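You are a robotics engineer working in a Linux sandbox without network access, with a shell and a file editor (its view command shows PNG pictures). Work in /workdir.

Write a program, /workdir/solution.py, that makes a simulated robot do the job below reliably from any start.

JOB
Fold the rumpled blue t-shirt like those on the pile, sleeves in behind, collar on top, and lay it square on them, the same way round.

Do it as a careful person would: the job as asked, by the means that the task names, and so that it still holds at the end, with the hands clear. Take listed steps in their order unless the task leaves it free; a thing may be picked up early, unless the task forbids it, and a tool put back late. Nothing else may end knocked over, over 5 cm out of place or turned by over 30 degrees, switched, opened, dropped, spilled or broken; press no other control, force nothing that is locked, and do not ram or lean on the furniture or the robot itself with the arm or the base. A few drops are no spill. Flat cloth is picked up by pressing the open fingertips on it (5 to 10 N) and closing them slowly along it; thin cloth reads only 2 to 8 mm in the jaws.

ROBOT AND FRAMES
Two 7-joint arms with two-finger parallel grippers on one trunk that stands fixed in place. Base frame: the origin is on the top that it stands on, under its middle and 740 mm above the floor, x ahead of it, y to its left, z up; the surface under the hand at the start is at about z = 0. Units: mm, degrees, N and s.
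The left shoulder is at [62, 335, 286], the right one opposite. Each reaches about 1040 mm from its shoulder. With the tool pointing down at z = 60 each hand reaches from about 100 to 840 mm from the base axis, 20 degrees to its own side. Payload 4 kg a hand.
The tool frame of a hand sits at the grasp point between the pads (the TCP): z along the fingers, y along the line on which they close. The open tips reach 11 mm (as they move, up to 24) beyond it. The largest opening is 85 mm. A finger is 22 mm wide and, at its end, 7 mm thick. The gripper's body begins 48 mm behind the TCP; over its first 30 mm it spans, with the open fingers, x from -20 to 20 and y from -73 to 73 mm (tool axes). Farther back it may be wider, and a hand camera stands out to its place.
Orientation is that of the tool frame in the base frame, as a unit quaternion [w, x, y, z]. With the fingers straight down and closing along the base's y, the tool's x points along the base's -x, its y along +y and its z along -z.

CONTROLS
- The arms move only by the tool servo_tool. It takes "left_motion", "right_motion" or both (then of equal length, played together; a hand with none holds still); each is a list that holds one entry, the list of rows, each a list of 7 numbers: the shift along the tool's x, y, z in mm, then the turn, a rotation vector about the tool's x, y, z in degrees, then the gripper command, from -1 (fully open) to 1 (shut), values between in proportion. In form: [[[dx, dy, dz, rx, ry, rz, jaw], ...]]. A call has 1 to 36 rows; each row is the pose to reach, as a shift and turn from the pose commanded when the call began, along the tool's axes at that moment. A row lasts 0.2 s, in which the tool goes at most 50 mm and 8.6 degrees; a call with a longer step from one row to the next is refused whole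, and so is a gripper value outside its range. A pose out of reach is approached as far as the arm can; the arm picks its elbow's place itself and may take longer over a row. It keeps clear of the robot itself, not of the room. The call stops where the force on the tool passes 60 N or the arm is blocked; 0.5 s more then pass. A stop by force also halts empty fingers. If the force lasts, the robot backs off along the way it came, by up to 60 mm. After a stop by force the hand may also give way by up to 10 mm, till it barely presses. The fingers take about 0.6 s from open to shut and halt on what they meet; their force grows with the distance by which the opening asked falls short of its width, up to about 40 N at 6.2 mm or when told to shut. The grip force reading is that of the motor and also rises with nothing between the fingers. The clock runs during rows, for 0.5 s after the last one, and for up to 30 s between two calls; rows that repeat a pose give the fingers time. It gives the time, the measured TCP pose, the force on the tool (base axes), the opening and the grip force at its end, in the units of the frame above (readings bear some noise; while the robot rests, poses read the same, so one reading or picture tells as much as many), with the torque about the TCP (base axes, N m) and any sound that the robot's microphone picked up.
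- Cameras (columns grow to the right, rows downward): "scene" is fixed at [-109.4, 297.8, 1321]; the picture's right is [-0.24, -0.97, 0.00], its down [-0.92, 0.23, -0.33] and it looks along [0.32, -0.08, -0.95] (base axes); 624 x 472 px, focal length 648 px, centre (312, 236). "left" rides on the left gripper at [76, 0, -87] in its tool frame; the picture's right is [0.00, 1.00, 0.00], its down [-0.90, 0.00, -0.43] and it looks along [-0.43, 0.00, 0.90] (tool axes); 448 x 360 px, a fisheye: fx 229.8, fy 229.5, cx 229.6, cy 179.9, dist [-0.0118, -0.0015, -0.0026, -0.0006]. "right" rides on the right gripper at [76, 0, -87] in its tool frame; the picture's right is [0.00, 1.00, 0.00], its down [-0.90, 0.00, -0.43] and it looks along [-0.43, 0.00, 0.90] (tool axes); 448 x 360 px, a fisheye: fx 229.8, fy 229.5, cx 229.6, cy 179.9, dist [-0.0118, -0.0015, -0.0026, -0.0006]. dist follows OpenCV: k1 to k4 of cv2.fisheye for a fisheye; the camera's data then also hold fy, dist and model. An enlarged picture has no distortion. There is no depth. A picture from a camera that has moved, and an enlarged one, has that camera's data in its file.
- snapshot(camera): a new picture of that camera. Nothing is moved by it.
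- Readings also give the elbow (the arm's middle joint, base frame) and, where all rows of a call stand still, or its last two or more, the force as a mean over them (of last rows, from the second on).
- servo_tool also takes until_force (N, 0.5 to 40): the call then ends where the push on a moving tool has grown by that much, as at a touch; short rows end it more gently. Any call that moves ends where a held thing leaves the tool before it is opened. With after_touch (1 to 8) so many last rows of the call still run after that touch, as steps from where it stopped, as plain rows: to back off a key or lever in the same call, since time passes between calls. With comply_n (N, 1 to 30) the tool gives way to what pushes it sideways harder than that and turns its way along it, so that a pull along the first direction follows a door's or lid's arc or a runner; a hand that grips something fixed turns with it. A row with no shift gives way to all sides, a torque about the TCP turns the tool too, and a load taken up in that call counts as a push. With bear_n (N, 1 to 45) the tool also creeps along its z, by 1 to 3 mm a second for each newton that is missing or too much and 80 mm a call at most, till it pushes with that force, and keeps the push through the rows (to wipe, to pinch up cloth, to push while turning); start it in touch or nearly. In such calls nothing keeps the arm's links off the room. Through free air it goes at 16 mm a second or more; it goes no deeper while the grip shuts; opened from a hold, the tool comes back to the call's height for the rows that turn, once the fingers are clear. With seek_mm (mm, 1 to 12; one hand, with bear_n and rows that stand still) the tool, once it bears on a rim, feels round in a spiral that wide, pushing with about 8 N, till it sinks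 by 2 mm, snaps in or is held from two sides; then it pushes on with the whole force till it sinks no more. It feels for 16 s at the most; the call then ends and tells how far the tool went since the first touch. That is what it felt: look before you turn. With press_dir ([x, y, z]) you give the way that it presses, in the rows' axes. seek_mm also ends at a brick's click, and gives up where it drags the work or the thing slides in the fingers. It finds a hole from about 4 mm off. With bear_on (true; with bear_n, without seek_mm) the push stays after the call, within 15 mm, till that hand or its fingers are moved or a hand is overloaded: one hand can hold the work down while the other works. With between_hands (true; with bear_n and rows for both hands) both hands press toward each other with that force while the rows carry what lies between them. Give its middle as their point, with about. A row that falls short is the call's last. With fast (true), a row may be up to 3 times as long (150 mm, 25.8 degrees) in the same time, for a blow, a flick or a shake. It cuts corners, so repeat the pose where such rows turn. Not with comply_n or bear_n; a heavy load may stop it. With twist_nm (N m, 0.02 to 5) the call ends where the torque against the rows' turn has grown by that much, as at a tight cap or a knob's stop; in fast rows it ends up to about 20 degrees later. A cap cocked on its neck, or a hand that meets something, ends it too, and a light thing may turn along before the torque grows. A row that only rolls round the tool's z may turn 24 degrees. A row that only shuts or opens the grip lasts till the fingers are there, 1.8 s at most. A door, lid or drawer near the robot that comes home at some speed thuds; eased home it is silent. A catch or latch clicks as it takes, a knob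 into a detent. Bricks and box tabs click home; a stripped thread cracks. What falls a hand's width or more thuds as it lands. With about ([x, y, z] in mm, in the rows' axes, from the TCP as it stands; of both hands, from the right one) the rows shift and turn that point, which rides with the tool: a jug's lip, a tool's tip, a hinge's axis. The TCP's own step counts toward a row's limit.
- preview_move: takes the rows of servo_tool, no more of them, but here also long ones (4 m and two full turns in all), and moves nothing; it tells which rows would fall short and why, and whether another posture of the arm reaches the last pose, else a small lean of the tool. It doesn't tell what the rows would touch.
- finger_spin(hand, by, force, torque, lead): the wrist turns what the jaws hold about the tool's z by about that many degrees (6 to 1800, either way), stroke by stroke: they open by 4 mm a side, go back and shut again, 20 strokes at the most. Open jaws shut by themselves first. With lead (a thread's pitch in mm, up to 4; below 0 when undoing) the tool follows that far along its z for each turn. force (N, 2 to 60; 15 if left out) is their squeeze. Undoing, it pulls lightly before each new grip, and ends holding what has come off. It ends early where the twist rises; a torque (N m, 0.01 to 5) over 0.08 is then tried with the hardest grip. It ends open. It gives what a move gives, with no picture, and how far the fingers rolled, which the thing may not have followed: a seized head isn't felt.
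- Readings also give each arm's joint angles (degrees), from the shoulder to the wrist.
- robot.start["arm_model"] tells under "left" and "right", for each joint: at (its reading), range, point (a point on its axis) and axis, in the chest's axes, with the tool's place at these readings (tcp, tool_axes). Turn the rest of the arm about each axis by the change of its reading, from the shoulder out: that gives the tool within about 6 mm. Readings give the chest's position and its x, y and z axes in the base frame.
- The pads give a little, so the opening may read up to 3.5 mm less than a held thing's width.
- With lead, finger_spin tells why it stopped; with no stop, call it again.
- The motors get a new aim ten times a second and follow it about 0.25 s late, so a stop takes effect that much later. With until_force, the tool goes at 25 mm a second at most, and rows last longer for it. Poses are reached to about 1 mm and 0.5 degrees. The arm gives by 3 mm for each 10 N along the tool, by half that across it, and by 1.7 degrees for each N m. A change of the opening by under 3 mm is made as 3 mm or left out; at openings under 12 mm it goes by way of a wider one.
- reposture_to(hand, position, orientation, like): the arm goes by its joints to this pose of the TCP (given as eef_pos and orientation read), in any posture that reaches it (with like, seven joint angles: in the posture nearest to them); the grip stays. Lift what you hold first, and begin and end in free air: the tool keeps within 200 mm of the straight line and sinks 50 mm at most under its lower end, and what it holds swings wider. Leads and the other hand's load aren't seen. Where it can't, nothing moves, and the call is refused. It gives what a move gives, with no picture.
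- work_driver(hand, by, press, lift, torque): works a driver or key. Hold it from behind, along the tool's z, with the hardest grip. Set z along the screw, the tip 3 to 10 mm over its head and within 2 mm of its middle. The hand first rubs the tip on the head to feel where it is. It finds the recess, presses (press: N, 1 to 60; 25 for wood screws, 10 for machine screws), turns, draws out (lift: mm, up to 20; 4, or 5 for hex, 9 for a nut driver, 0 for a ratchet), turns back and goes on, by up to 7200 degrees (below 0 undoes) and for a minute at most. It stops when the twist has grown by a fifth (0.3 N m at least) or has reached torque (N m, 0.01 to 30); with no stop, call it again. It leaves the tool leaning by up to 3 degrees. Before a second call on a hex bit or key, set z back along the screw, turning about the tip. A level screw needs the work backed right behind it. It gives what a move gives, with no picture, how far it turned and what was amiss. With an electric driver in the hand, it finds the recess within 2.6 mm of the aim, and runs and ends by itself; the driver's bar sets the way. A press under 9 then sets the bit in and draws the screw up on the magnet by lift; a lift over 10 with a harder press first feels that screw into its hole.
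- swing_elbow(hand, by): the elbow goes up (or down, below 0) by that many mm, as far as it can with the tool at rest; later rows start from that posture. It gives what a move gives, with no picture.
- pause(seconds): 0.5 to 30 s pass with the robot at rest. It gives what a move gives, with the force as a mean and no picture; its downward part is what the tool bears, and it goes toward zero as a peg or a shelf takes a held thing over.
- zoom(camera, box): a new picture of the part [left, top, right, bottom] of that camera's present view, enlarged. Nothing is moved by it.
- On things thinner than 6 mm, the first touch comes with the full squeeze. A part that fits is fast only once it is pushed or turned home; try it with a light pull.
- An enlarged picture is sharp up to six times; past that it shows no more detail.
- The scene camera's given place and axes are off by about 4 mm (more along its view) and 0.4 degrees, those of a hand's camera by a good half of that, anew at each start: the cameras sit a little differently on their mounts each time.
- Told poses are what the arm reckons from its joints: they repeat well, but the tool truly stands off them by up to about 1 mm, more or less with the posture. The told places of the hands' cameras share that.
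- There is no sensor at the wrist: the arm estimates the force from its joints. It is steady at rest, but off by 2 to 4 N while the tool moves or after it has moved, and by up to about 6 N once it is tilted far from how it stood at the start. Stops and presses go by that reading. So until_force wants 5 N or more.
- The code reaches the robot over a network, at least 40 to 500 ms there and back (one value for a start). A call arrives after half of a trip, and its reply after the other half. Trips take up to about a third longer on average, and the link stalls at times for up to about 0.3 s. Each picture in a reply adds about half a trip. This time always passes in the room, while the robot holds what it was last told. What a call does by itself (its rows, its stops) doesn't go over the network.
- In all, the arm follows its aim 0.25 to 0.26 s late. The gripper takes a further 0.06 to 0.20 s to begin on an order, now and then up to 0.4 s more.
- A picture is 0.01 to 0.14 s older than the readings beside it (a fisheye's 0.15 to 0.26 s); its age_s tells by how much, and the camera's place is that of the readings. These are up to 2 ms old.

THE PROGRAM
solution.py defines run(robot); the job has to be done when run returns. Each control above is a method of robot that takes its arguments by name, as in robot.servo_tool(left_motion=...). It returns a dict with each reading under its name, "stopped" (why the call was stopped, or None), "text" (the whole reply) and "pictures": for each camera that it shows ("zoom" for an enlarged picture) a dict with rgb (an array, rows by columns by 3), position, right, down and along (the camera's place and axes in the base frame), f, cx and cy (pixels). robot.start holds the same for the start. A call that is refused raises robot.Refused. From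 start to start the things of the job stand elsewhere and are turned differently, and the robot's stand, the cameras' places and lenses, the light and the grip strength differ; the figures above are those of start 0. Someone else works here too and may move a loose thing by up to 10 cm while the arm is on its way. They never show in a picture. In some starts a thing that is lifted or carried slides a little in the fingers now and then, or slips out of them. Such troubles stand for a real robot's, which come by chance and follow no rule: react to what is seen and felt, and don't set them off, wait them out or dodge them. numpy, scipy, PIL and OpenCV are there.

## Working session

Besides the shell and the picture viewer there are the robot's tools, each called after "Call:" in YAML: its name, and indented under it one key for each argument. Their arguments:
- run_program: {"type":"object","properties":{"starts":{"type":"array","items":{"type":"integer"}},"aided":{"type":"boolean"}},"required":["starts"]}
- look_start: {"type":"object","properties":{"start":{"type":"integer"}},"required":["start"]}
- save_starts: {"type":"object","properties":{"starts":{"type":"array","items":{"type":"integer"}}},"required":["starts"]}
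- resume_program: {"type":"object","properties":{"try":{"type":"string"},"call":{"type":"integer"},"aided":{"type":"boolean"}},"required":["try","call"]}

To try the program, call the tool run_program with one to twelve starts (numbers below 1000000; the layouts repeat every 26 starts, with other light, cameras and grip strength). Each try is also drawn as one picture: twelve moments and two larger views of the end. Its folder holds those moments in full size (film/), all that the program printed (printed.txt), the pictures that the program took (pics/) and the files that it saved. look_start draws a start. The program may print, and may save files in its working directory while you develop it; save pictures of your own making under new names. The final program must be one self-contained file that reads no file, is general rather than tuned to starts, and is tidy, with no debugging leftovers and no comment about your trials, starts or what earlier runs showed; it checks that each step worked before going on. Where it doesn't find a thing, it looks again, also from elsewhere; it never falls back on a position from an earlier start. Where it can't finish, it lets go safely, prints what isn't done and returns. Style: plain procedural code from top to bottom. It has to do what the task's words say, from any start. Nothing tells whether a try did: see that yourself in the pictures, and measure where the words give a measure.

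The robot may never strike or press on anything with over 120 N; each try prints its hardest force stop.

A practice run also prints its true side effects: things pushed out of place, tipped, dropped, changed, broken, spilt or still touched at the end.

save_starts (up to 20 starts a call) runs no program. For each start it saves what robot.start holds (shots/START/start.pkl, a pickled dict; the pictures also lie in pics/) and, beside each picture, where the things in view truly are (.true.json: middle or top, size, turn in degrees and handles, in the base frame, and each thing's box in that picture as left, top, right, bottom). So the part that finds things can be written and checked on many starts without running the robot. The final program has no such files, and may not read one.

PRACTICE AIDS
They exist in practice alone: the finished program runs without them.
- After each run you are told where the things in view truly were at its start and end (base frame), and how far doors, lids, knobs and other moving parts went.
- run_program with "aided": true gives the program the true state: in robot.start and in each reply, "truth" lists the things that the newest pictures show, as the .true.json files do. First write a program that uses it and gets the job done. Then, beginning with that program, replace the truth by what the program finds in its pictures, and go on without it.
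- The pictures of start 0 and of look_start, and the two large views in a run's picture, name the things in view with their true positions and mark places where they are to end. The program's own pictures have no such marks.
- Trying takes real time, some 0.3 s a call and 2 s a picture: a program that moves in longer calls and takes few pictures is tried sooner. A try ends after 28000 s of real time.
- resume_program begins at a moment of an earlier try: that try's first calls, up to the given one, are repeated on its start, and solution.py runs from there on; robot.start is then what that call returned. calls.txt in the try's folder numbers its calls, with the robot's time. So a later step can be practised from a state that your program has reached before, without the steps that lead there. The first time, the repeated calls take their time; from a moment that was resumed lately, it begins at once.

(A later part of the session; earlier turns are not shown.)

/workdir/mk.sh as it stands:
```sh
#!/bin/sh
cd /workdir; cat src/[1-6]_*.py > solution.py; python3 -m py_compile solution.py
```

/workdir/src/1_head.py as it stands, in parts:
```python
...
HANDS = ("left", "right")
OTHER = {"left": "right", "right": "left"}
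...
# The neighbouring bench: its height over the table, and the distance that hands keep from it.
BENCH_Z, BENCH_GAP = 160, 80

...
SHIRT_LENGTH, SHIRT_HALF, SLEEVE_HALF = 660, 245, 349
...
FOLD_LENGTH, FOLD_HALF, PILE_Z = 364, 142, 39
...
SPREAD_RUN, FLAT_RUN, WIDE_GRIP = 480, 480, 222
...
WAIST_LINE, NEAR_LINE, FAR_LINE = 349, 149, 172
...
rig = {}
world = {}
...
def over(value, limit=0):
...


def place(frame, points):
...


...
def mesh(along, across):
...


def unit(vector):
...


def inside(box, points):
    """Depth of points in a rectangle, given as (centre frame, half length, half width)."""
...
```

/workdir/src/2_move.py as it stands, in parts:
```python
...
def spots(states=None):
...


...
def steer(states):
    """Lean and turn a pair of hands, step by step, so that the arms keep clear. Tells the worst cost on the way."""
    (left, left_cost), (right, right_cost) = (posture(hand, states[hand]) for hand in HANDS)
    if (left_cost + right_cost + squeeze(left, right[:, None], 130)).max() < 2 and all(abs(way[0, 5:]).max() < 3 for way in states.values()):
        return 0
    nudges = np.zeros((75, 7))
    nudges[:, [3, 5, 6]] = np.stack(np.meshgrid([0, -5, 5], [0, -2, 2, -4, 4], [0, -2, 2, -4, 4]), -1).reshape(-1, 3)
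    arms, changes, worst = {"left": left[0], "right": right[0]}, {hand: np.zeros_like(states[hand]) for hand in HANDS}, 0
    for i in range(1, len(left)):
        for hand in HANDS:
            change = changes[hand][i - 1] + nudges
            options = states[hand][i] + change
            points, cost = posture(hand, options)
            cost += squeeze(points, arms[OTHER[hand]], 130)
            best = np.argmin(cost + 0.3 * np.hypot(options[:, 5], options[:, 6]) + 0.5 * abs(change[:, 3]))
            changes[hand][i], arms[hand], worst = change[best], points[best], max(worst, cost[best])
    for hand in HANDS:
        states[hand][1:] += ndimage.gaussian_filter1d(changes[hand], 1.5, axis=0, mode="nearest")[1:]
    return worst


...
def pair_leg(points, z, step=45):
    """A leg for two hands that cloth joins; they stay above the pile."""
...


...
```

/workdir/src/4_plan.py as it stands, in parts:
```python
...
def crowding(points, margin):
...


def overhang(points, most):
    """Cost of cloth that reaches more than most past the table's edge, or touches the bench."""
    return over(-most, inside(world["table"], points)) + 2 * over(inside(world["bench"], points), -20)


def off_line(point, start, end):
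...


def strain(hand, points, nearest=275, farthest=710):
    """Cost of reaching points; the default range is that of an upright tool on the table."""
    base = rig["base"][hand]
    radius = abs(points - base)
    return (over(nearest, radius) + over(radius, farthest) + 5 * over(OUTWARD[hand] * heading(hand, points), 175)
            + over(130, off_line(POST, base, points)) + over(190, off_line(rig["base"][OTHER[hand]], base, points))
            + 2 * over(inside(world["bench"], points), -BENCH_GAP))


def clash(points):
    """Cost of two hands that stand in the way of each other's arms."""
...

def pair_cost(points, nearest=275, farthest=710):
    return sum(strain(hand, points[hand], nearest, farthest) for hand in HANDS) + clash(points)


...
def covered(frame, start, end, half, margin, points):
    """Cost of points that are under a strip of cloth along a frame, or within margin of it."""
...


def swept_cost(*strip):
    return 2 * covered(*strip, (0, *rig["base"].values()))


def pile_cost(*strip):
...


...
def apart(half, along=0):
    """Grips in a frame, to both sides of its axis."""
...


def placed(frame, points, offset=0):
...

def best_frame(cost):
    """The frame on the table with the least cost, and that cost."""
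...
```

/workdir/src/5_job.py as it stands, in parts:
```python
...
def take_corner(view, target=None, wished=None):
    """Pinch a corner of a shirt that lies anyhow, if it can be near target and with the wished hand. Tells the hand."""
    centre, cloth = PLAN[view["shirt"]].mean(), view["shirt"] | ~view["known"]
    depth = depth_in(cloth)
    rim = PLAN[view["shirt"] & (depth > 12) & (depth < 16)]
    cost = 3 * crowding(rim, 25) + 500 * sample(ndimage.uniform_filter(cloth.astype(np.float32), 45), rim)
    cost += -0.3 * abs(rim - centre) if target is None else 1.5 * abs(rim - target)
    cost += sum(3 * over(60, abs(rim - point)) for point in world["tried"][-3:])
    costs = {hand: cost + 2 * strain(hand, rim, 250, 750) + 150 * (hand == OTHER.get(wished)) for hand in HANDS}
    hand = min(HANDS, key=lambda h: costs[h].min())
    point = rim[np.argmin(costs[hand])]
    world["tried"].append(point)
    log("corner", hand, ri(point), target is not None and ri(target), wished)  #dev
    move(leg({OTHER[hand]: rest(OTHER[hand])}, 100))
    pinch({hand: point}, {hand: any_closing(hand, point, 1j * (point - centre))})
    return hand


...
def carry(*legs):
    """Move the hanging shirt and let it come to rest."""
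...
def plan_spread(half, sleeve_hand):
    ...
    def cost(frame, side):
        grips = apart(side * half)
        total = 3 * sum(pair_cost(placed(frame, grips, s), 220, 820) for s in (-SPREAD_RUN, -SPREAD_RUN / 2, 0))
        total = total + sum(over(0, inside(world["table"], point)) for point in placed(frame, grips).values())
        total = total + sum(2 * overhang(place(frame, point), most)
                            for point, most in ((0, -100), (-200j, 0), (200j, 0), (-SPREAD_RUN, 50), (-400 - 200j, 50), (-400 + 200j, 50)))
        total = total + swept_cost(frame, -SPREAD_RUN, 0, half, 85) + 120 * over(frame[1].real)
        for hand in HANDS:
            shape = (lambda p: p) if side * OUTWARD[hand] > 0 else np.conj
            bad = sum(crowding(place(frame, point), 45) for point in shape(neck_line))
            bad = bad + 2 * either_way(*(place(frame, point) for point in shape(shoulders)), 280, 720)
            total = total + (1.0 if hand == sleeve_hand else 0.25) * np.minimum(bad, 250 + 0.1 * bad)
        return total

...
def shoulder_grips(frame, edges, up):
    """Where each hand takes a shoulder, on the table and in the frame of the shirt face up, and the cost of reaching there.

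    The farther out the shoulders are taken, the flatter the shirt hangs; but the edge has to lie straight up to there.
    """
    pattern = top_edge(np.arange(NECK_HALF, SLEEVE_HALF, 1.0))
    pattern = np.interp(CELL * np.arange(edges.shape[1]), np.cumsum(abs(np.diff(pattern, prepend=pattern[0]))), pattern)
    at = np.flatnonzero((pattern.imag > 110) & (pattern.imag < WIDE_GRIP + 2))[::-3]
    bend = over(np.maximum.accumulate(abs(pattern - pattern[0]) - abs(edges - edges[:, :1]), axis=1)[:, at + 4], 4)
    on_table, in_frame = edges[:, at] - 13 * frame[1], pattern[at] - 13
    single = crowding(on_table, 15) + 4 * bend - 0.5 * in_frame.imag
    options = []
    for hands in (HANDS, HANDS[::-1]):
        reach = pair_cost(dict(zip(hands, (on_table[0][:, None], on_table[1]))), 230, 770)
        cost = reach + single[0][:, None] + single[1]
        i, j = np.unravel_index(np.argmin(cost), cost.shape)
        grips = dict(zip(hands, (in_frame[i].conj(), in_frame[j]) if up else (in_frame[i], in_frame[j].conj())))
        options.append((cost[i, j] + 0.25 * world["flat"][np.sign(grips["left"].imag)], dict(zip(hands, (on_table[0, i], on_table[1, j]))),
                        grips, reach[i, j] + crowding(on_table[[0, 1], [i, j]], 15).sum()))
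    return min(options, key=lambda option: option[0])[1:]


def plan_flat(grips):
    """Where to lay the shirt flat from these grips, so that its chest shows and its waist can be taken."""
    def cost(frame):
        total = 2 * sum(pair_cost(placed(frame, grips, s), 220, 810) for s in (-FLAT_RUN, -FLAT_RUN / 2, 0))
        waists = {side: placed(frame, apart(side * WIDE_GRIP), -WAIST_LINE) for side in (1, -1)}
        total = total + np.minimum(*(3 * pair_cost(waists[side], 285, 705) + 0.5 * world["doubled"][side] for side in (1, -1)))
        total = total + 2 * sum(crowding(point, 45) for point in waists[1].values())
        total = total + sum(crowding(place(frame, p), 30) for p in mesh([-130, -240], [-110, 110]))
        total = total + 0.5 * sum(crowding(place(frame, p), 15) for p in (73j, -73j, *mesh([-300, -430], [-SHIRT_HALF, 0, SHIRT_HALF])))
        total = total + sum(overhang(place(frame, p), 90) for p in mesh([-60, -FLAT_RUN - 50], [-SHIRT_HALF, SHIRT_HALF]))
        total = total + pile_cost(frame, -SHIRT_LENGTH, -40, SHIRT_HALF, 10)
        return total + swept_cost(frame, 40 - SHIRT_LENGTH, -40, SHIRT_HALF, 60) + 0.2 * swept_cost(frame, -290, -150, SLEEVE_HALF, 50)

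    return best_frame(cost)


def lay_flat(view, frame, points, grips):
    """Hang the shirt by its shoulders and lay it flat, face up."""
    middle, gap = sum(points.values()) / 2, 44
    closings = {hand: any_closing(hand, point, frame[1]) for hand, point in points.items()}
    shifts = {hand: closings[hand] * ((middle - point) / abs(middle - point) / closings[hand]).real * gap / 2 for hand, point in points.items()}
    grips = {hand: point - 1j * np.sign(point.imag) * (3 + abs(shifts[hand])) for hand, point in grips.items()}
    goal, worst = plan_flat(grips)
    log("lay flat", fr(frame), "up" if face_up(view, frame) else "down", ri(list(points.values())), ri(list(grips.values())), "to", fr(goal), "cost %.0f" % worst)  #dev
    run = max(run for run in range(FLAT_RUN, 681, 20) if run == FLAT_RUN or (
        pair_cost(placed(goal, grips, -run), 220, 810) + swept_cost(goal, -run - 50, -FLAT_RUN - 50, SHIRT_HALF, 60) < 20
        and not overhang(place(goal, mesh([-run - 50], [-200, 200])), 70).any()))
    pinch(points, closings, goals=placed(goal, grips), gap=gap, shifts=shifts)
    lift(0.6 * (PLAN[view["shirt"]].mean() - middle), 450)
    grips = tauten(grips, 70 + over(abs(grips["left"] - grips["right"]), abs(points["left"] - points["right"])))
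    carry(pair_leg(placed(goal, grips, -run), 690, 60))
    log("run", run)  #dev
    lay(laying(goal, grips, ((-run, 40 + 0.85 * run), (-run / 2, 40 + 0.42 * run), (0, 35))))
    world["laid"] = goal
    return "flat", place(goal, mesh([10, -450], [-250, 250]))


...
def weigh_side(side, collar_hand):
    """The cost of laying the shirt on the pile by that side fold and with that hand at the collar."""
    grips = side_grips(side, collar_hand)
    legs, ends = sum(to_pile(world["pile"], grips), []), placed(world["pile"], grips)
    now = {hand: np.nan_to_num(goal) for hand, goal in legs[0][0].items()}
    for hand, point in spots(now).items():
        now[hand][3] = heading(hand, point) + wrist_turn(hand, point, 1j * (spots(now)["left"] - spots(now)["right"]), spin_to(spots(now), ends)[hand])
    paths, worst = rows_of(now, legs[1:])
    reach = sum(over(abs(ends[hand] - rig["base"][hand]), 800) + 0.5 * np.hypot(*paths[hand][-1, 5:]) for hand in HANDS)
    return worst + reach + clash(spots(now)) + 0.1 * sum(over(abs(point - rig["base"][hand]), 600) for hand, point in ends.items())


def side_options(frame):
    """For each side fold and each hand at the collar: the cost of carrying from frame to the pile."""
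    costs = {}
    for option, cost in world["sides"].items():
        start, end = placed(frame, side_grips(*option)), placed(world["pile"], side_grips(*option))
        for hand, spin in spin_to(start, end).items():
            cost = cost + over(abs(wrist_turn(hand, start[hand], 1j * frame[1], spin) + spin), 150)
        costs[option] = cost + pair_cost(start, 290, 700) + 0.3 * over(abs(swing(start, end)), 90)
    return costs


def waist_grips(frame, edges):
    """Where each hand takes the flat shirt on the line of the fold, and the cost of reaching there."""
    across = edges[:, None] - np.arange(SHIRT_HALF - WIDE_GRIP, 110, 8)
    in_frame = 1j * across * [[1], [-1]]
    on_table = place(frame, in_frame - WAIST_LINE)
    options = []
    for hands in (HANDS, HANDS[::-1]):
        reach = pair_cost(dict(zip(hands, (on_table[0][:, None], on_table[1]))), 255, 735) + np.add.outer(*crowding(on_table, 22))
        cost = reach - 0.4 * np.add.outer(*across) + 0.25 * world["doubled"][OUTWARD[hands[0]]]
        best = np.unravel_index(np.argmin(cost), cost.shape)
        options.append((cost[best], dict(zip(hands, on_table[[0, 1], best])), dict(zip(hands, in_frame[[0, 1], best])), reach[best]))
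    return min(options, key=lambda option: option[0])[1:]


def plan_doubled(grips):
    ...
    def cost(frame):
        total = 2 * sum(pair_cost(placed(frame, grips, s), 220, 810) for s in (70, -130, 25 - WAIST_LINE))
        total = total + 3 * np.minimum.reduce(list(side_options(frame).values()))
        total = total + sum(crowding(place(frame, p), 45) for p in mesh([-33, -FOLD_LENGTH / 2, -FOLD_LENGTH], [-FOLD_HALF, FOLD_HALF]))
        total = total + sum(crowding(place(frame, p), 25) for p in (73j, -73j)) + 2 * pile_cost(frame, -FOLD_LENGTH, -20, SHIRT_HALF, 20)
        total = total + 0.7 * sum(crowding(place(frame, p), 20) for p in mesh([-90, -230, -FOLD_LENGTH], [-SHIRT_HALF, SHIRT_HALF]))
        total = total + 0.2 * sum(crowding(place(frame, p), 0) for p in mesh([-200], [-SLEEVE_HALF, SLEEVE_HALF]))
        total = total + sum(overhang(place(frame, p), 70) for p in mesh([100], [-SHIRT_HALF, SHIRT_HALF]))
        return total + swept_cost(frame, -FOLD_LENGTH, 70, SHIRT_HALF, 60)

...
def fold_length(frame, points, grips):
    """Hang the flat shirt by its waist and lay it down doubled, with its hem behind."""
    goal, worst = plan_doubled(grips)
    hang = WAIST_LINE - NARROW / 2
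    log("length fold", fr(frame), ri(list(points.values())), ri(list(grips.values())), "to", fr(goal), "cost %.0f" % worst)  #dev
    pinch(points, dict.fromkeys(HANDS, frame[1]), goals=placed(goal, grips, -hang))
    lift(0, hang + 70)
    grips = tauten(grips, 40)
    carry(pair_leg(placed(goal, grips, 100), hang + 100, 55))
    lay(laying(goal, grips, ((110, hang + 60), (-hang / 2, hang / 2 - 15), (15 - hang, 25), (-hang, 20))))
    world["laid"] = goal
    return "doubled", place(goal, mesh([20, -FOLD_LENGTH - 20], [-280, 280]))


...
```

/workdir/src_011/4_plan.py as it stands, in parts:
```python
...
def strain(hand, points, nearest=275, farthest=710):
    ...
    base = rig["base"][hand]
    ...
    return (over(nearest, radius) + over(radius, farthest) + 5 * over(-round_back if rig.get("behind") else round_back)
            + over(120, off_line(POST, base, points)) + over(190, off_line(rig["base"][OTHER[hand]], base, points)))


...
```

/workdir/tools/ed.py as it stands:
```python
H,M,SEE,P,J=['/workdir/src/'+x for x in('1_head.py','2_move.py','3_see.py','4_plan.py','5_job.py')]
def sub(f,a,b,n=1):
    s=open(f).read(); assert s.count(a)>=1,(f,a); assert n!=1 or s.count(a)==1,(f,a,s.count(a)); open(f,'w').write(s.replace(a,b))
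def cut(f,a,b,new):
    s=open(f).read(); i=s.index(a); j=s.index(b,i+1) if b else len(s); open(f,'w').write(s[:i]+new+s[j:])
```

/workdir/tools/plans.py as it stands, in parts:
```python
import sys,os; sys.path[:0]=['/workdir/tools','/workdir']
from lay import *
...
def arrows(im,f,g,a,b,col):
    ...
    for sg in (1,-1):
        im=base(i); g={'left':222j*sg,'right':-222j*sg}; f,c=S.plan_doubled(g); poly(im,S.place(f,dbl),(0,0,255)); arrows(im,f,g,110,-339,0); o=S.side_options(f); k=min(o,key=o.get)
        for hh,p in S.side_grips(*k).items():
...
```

View /workdir/view/a.png

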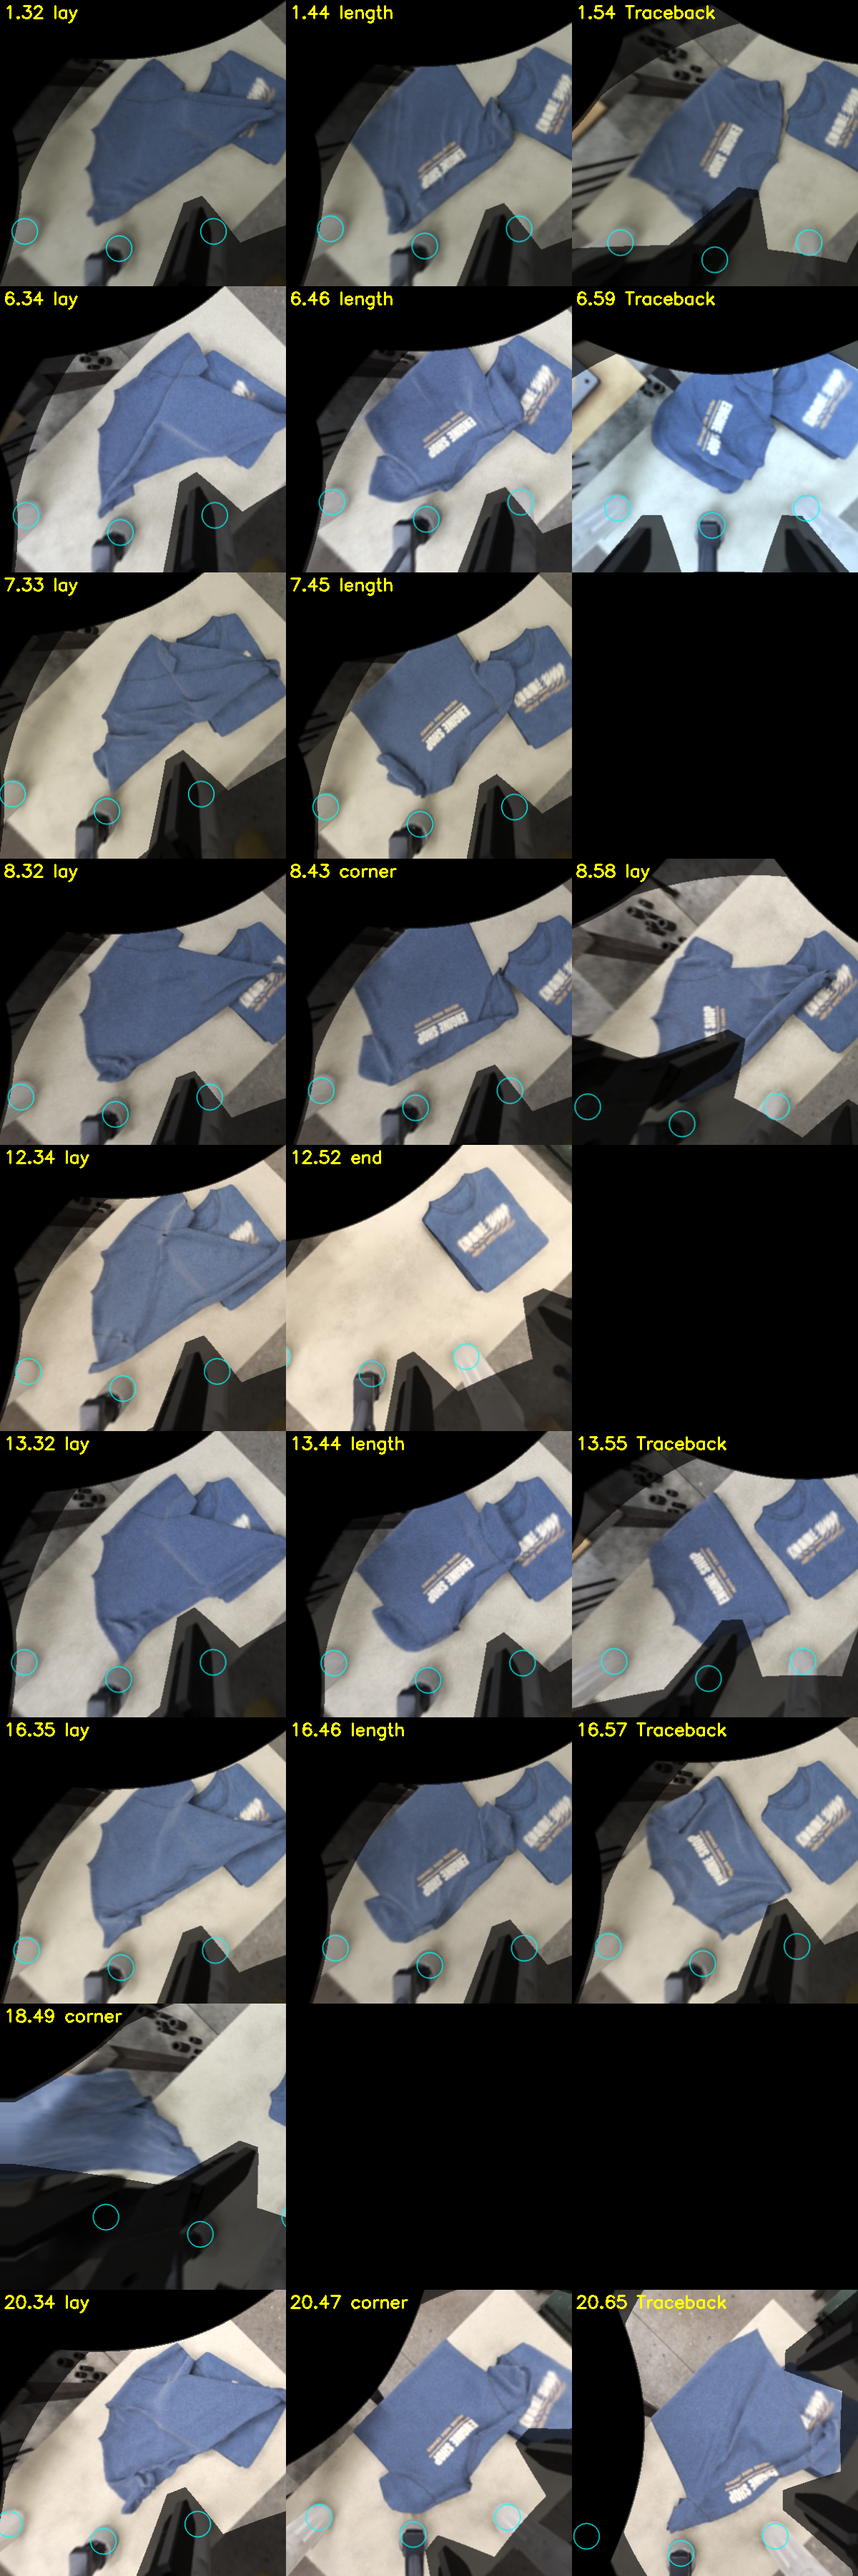

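```bash
cd /workdir; cat > /tmp/p4.py <<'EOF'
import sys; sys.path[:0]=['/workdir/tools']
from ed import *
sub(H,"BENCH_Z, BENCH_GAP = 160, 80","BENCH_Z, BENCH_GAP = 160, 65")
sub(P,'''def pair_cost(points, nearest=275, farthest=710):
    return sum(strain(hand, points[hand], nearest, farthest) for hand in HANDS) + clash(points)
''','''def pair_cost(points, nearest=160, farthest=820):
    return sum(strain(hand, points[hand], nearest, farthest) for hand in HANDS) + clash(points)


def pinch_cost(points, closing, margin):
    """Cost of pinching with both hands, with a margin for errors; a tool may tilt about the line of closing but not along it."""
    total = pair_cost(points, 160 + margin, 840 - margin)
    for hand, point in points.items():
        out = point - rig["base"][hand]
        tilting = over(250 + margin, abs(out)) + over(abs(out), 730 - margin)
        total = total + (0.15 + abs((unit(out) / closing).real)) * tilting + crowding(point, 25 + margin)
        total = total + over(inside(world["bench"], point), -BENCH_GAP - 10 - margin)
    return total
''')
cut(J,"def plan_flat(grips)","def lay_flat",'''def plan_flat(grips):
    """Where to lay the shirt flat from these grips, so that its chest shows and its waist can be taken."""
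    def cost(frame):
        total = 2 * sum(pair_cost(placed(frame, grips, s)) for s in (-FLAT_RUN, -FLAT_RUN / 2, 0))
        total = total + np.minimum(*(2.5 * pinch_cost(placed(frame, apart(side * 205), -WAIST_LINE), frame[1], 25)
                                     + 0.5 * world["doubled"][side] for side in (1, -1)))
        total = total + sum(crowding(place(frame, p), 30) for p in mesh([-150, -240], [-100, 100]))
        total = total + 0.3 * sum(crowding(place(frame, p), 15) for p in (73j, -73j, *mesh([-300, -400], [-SHIRT_HALF, 0, SHIRT_HALF])))
        total = total + sum(overhang(place(frame, p), 90) for p in mesh([-60, -FLAT_RUN - 40], [-SHIRT_HALF, SHIRT_HALF]))
        total = total + 0.3 * pile_cost(frame, -SHIRT_LENGTH, -40, SHIRT_HALF, 10)
        return total + swept_cost(frame, 40 - SHIRT_LENGTH, -60, SHIRT_HALF, 55) + 0.1 * swept_cost(frame, -290, -150, SLEEVE_HALF, 50)

    return best_frame(cost)


''')
sub(J,"pair_cost(placed(goal, grips, -run), 220, 810)","pair_cost(placed(goal, grips, -run))")
sub(J,'''costs[option] = cost + pair_cost(start, 290, 700) +''','''costs[option] = cost + pinch_cost(start, 1j * frame[1], margin) +''')
sub(J,"def side_options(frame):","def side_options(frame, margin=0):")
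sub(J,'''reach = pair_cost(dict(zip(hands, (on_table[0][:, None], on_table[1]))), 255, 735) + np.add.outer(*crowding(on_table, 22))''','''reach = pinch_cost(dict(zip(hands, (on_table[0][:, None], on_table[1]))), frame[1], 0)''')
cut(J,'''        total = 2 * sum(pair_cost(placed(frame, grips, s), 220, 810) for s in (70, -130''',"    return best_frame(cost)",'''        total = 2 * sum(pair_cost(placed(frame, grips, s)) for s in (70, -60, -190, 25 - WAIST_LINE))
        total = total + 2.5 * np.minimum.reduce(list(side_options(frame, 20).values()))
        total = total + sum(crowding(place(frame, p), 35) for p in mesh([-150, -220, -FOLD_LENGTH], [-100, 100]))
        total = total + 0.3 * sum(crowding(place(frame, p), 20) for p in (73j, -73j, *mesh([-90, -230, -FOLD_LENGTH], [-SHIRT_HALF, SHIRT_HALF])))
        total = total + 0.5 * pile_cost(frame, -FOLD_LENGTH, -20, SHIRT_HALF, 20)
        total = total + sum(overhang(place(frame, p), 70) for p in mesh([70, -FOLD_LENGTH], [-SHIRT_HALF, SHIRT_HALF]))
        return total + swept_cost(frame, -FOLD_LENGTH, 50, SHIRT_HALF, 55) + 0.1 * swept_cost(frame, -290, -100, SLEEVE_HALF, 50)

''')
sub(J,"carry(pair_leg(placed(goal, grips, 100), hang + 100, 55))","carry(pair_leg(placed(goal, grips, 65), hang + 90, 55))")
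sub(J,"((110, hang + 60), (-hang / 2","((70, hang + 35), (-hang / 2")
sub('/workdir/tools/plans.py',"arrows(im,f,g,110,-339,0)","arrows(im,f,g,70,-324,0)")
EOF
python3 /tmp/p4.py; ./mk.sh; OMP_NUM_THREADS=1 python3 tools/plans.py 1 6 20 13 11; cat /tmp/log.txt | grep weighed
```

```text
1 1.4
6 2.2
20 1.5
13 2.1
11 1.9
weighed left {(1, 'left'): 12, (1, 'right'): 1441, (-1, 'left'): 223, (-1, 'right'): 1862} {1: 76, -1: 134} {1: 249, -1: 160}
weighed left {(1, 'left'): 2, (1, 'right'): 1382, (-1, 'left'): 127, (-1, 'right'): 1615} {1: 252, -1: 750} {1: 461, -1: 613}
weighed left {(1, 'left'): 8, (1, 'right'): 1405, (-1, 'left'): 184, (-1, 'right'): 1701} {1: 152, -1: 573} {1: 452, -1: 529}
weighed left {(1, 'left'): 7, (1, 'right'): 1204, (-1, 'left'): 208, (-1, 'right'): 1448} {1: 87, -1: 321} {1: 250, -1: 230}
weighed left {(1, 'left'): 9, (1, 'right'): 1227, (-1, 'left'): 231, (-1, 'right'): 1482} {1: 54, -1: 211} {1: 182, -1: 144}
```

View /workdir/view/a.png

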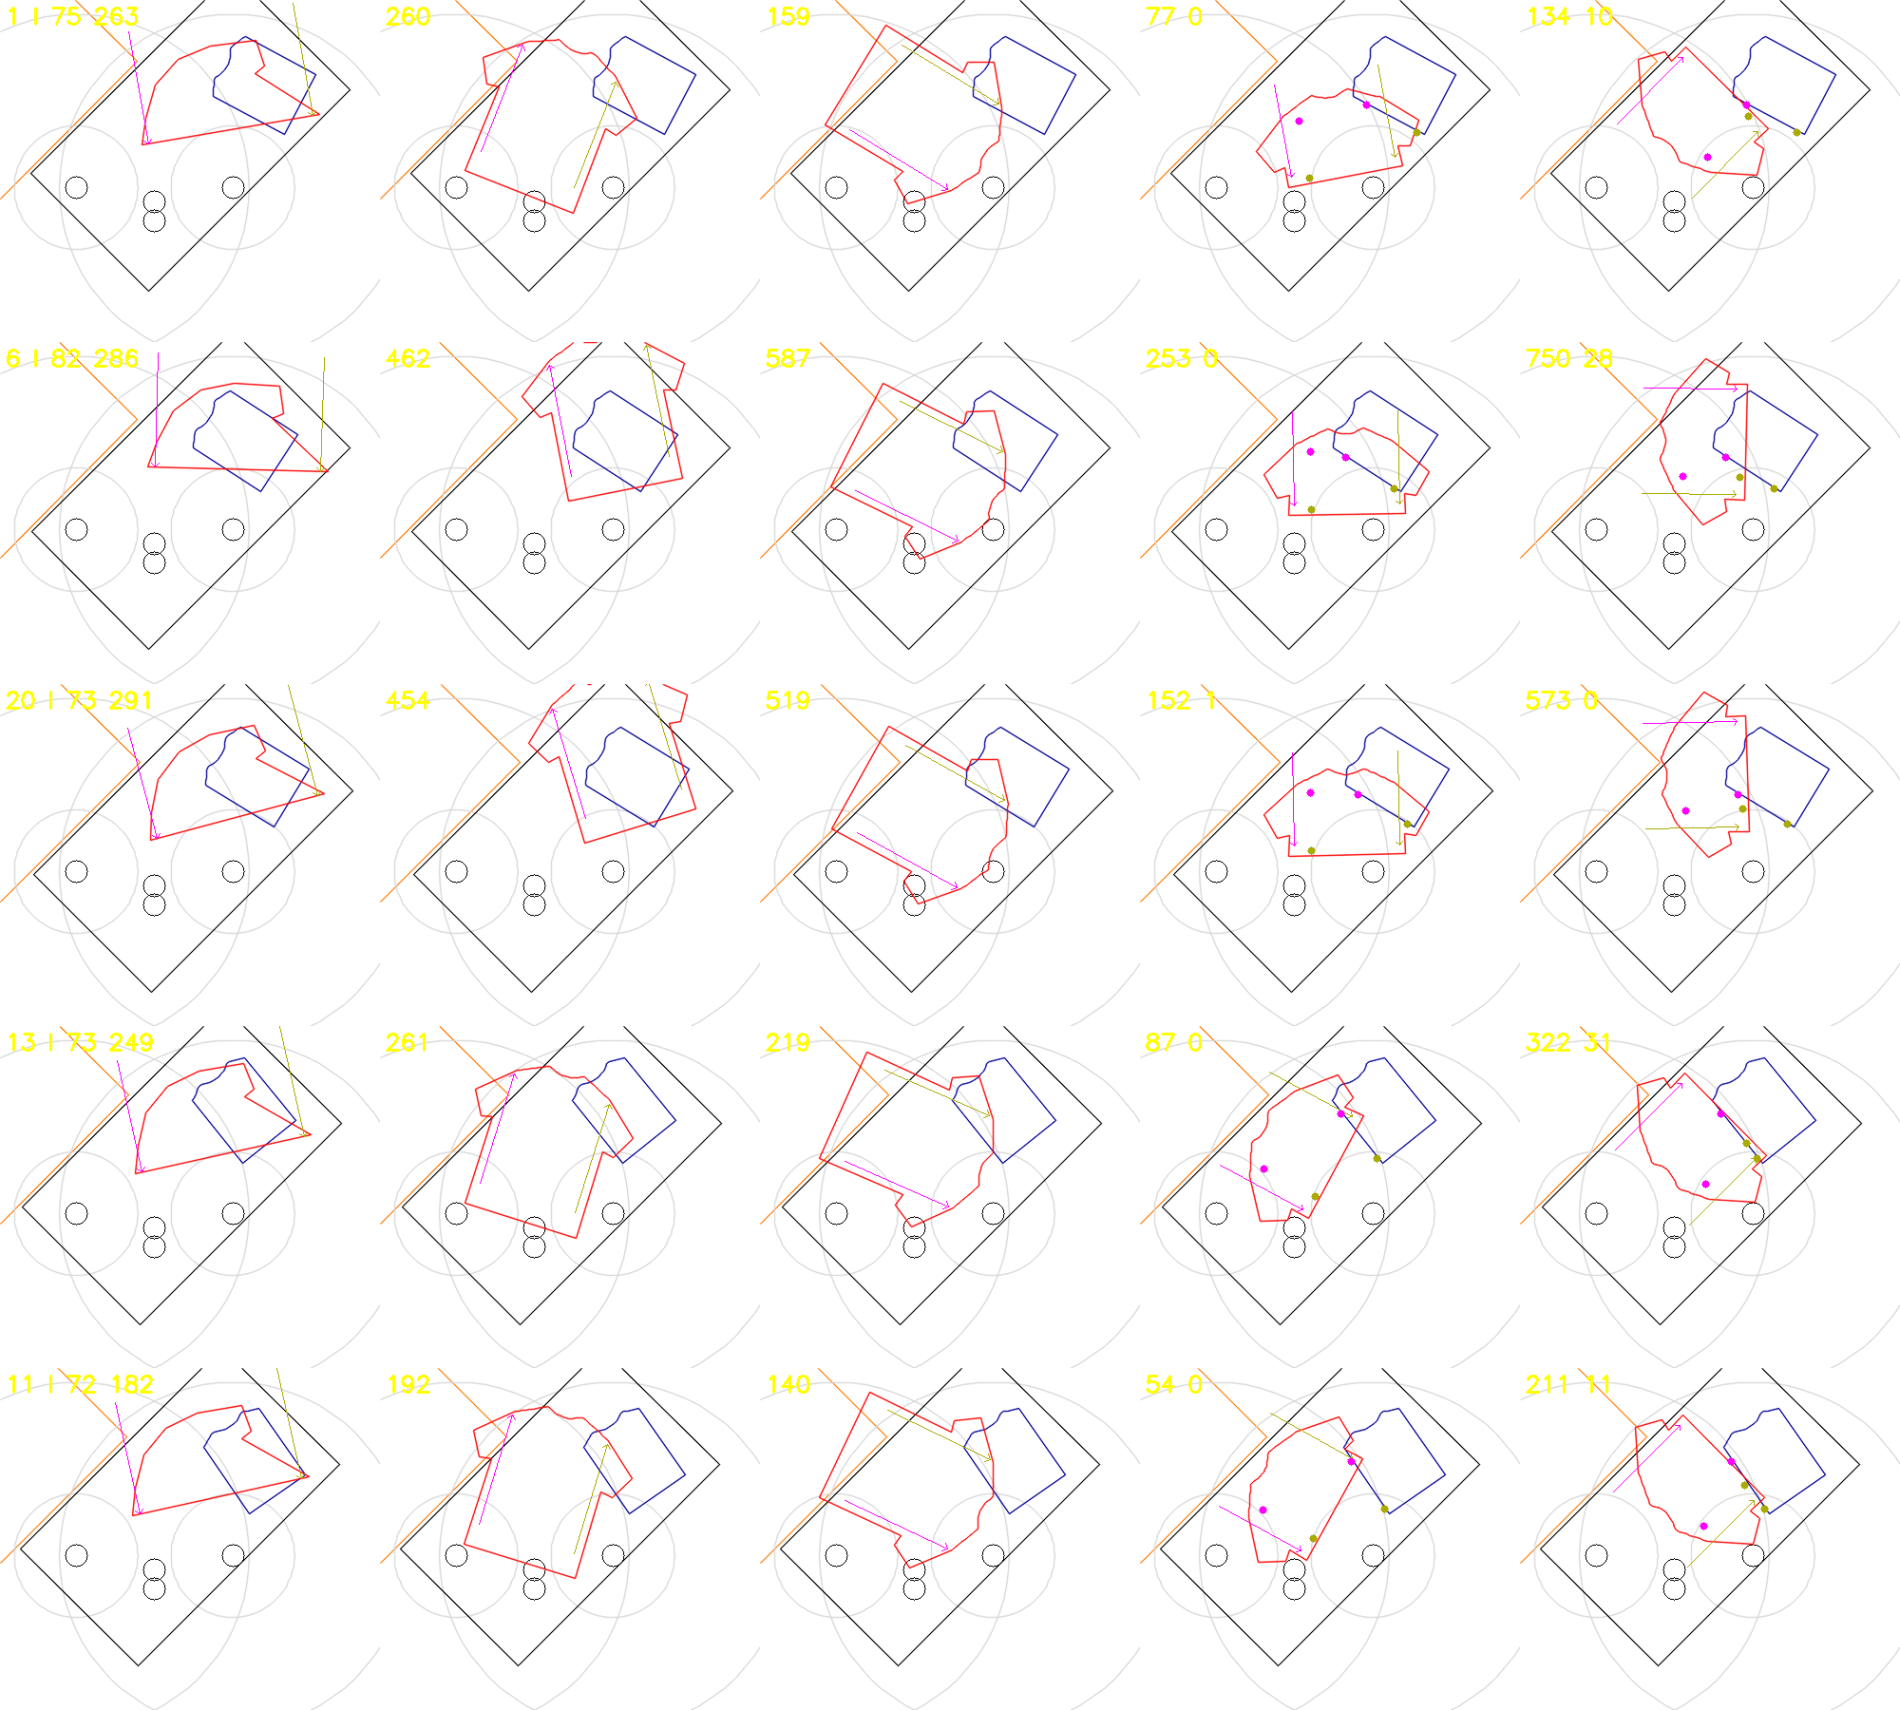

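```bash
cd /workdir; cat > /tmp/p5.py <<'EOF'
import sys; sys.path[:0]=['/workdir/tools']
from ed import *
cut(J,"    reach = sum(over(abs(ends[hand]","def side_options",'''    radii = np.array([abs(ends[hand] - rig["base"][hand]) for hand in HANDS])
    lean = sum(np.hypot(*paths[hand][-1, 5:]) for hand in HANDS)
    return worst + clash(spots(now)) + 0.4 * lean + (over(radii, 900) + 0.08 * over(radii, 600)).sum()


''')
EOF
python3 /tmp/p5.py; ./mk.sh; OMP_NUM_THREADS=1 python3 tools/plans.py 6 0 9 21 5; cat /tmp/log.txt | grep weighed
```

```text
6 1.7
0 4.0
9 4.3
21 4.0
5 3.9
weighed left {(1, 'left'): 1, (1, 'right'): 1378, (-1, 'left'): 23, (-1, 'right'): 1507} {1: 252, -1: 552} {1: 461, -1: 532}
weighed right {(1, 'left'): 7, (1, 'right'): 108, (-1, 'left'): 30, (-1, 'right'): 119} {1: 8, -1: 142} {1: 34, -1: 78}
weighed right {(1, 'left'): 9, (1, 'right'): 218, (-1, 'left'): 32, (-1, 'right'): 210} {1: 265, -1: 224} {1: 405, -1: 313}
weighed left {(1, 'left'): 9, (1, 'right'): 92, (-1, 'left'): 29, (-1, 'right'): 141} {1: 136, -1: 144} {1: 164, -1: 72}
weighed left {(1, 'left'): 18, (1, 'right'): 47, (-1, 'left'): 431, (-1, 'right'): 540} {1: 0, -1: 284} {1: 538, -1: 213}
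```

View /workdir/view/a.png

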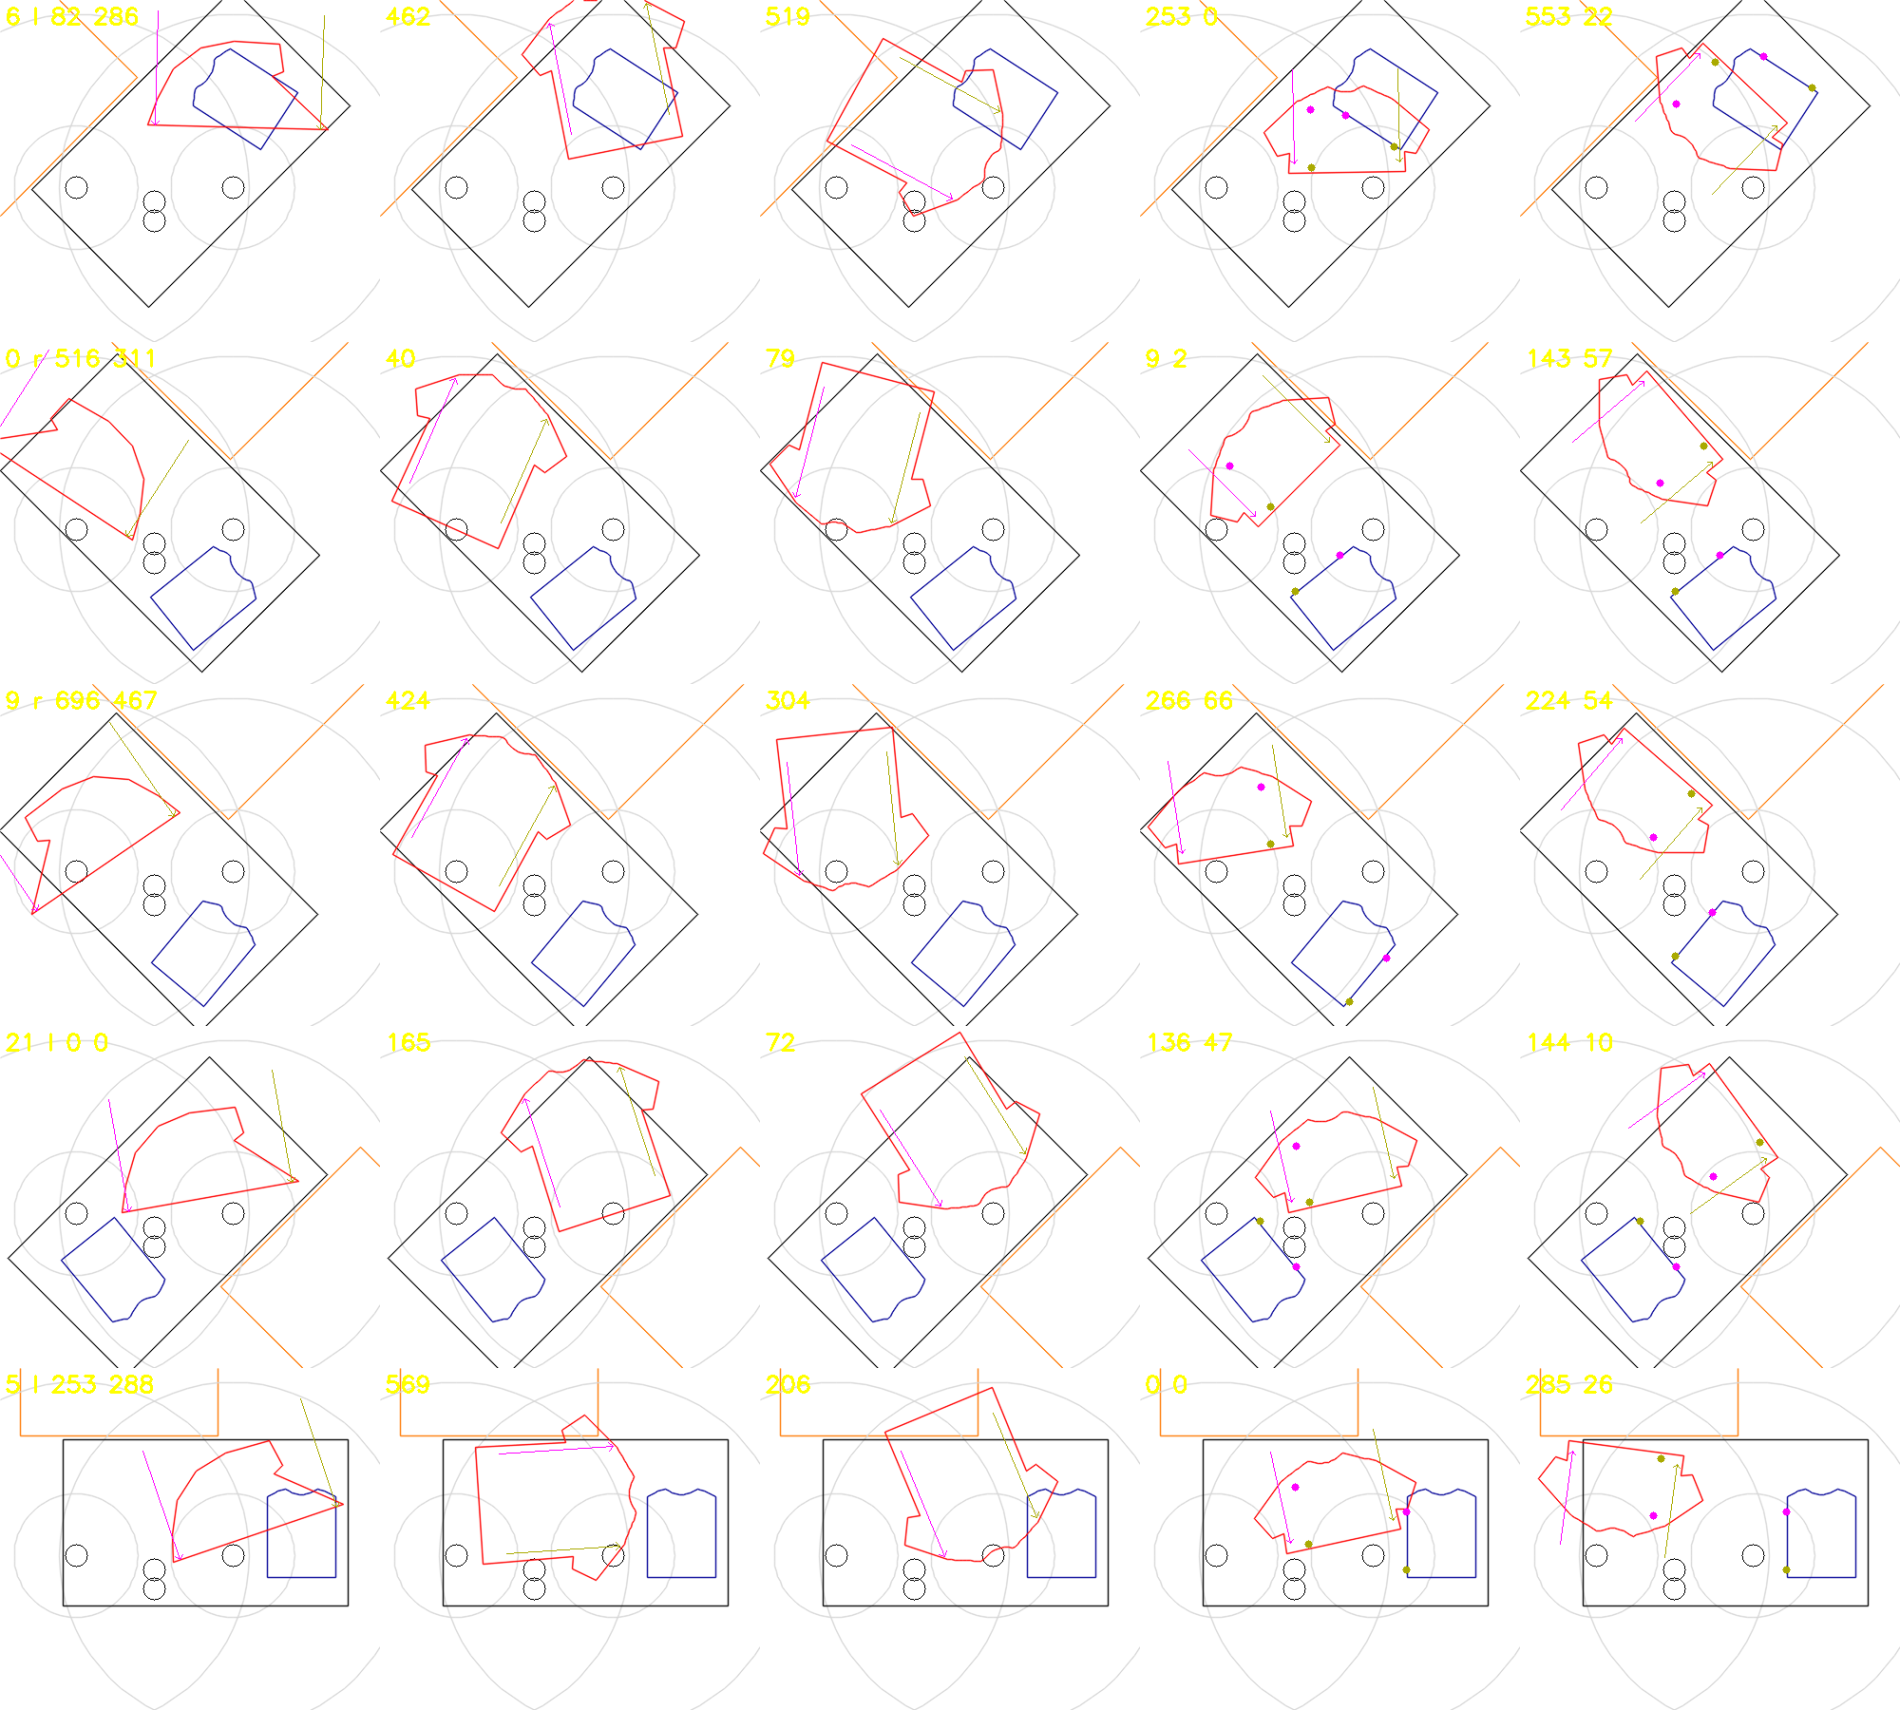

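```bash
cd /workdir; cat > /tmp/p6.py <<'EOF'
import sys; sys.path[:0]=['/workdir/tools']
from ed import *
sub(P,'''over(190, off_line(rig["base"][OTHER[hand]], base, points))
            + 2 * over(inside(world["bench"], points), -BENCH_GAP))''','''over(190, off_line(rig["base"][OTHER[hand]], base, points)))''')
sub(P,'''def overhang(points, most):''','''def by_bench(points, margin=0):
    """Cost of a hand that is low at points."""
    return 3 * over(inside(world["bench"], points), -BENCH_GAP - margin)


def overhang(points, most):''')
sub(P,'''        total = total + (0.15 + abs((unit(out) / closing).real)) * tilting + crowding(point, 25 + margin)
        total = total + over(inside(world["bench"], point), -BENCH_GAP - 10 - margin)
''','''        total = total + (0.15 + abs((unit(out) / closing).real)) * tilting + crowding(point, 25 + margin) + by_bench(point, 5 + margin) / 2
''')
sub(P,'''    return 2 * covered(*strip, (0, *rig["base"].values()))''','''    depth = covered(*strip, (0, *rig["base"].values()))
    return 2 * depth + 4 * over(depth, 35)


def path_cost(frame, grips, high, low):
    """Cost of a pair of hands that passes offsets in a frame, first high and then low."""
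    return (2 * sum(pair_cost(placed(frame, grips, offset)) for offset in (*high, *low))
            + 2 * sum(by_bench(point) for offset in low for point in placed(frame, grips, offset).values()))''')
cut(J,"        total = 3 * sum(pair_cost(placed(frame, grips, s), 220, 820)","        for hand in HANDS:",'''        total = 1.5 * path_cost(frame, grips, [-SPREAD_RUN], [-180, 0])
        total = total + sum(overhang(point, 0) for point in placed(frame, grips).values())
        total = total + sum(2 * overhang(place(frame, point), most) for most, points in
                            ((-100, [0]), (0, [-200j, 200j]), (150, mesh([-380], [-250, 250])), (150, mesh([-SPREAD_RUN], [-130, 130]))) for point in points)
        total = total + swept_cost(frame, -SPREAD_RUN, 0, half, 85) + 120 * over(frame[1].real)
''')
sub(J,'''bad = sum(crowding(place(frame, point), 45) for point in shape(neck_line))
''','''bad = sum(crowding(place(frame, point), 45) for point in shape(neck_line)) + sum(by_bench(place(frame, point), 25) for point in shape(shoulders))
''')
sub(J,"total = 2 * sum(pair_cost(placed(frame, grips, s)) for s in (-FLAT_RUN, -FLAT_RUN / 2, 0))","total = path_cost(frame, grips, [-FLAT_RUN], [-180, 0])")
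sub(J,"total = 2 * sum(pair_cost(placed(frame, grips, s)) for s in (70, -60, -190, 25 - WAIST_LINE))","total = path_cost(frame, grips, [70], [-100, -210, 25 - WAIST_LINE])")
sub(J,"single = crowding(on_table, 15) + 4 * bend","single = crowding(on_table, 15) + by_bench(on_table, 5) + 4 * bend")
sub(J,"reach[i, j] + crowding(on_table[[0, 1], [i, j]], 15).sum()))","reach[i, j] + (crowding(on_table, 15) + by_bench(on_table, 5))[[0, 1], [i, j]].sum()))")
sub(J,"cost = 3 * crowding(rim, 25) + 500","cost = 3 * crowding(rim, 25) + 3 * by_bench(rim, 15) + 500")
EOF
python3 /tmp/p6.py; ./mk.sh; OMP_NUM_THREADS=1 python3 tools/plans.py 0 9 3 15 23; cat /tmp/log.txt | grep weighed
```

```text
0 4.1
9 4.3
3 4.3
15 3.0
23 4.3
weighed left {(1, 'left'): 7, (1, 'right'): 108, (-1, 'left'): 30, (-1, 'right'): 119} {1: 7, -1: 142} {1: 34, -1: 71}
weighed left {(1, 'left'): 9, (1, 'right'): 218, (-1, 'left'): 32, (-1, 'right'): 210} {1: 201, -1: 218} {1: 439, -1: 120}
weighed left {(1, 'left'): 8, (1, 'right'): 174, (-1, 'left'): 27, (-1, 'right'): 204} {1: 179, -1: 198} {1: 325, -1: 100}
weighed left {(1, 'left'): 18, (1, 'right'): 36, (-1, 'left'): 453, (-1, 'right'): 430} {1: 0, -1: 153} {1: 230, -1: 76}
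weighed left {(1, 'left'): 17, (1, 'right'): 39, (-1, 'left'): 306, (-1, 'right'): 279} {1: 0, -1: 293} {1: 683, -1: 151}
```

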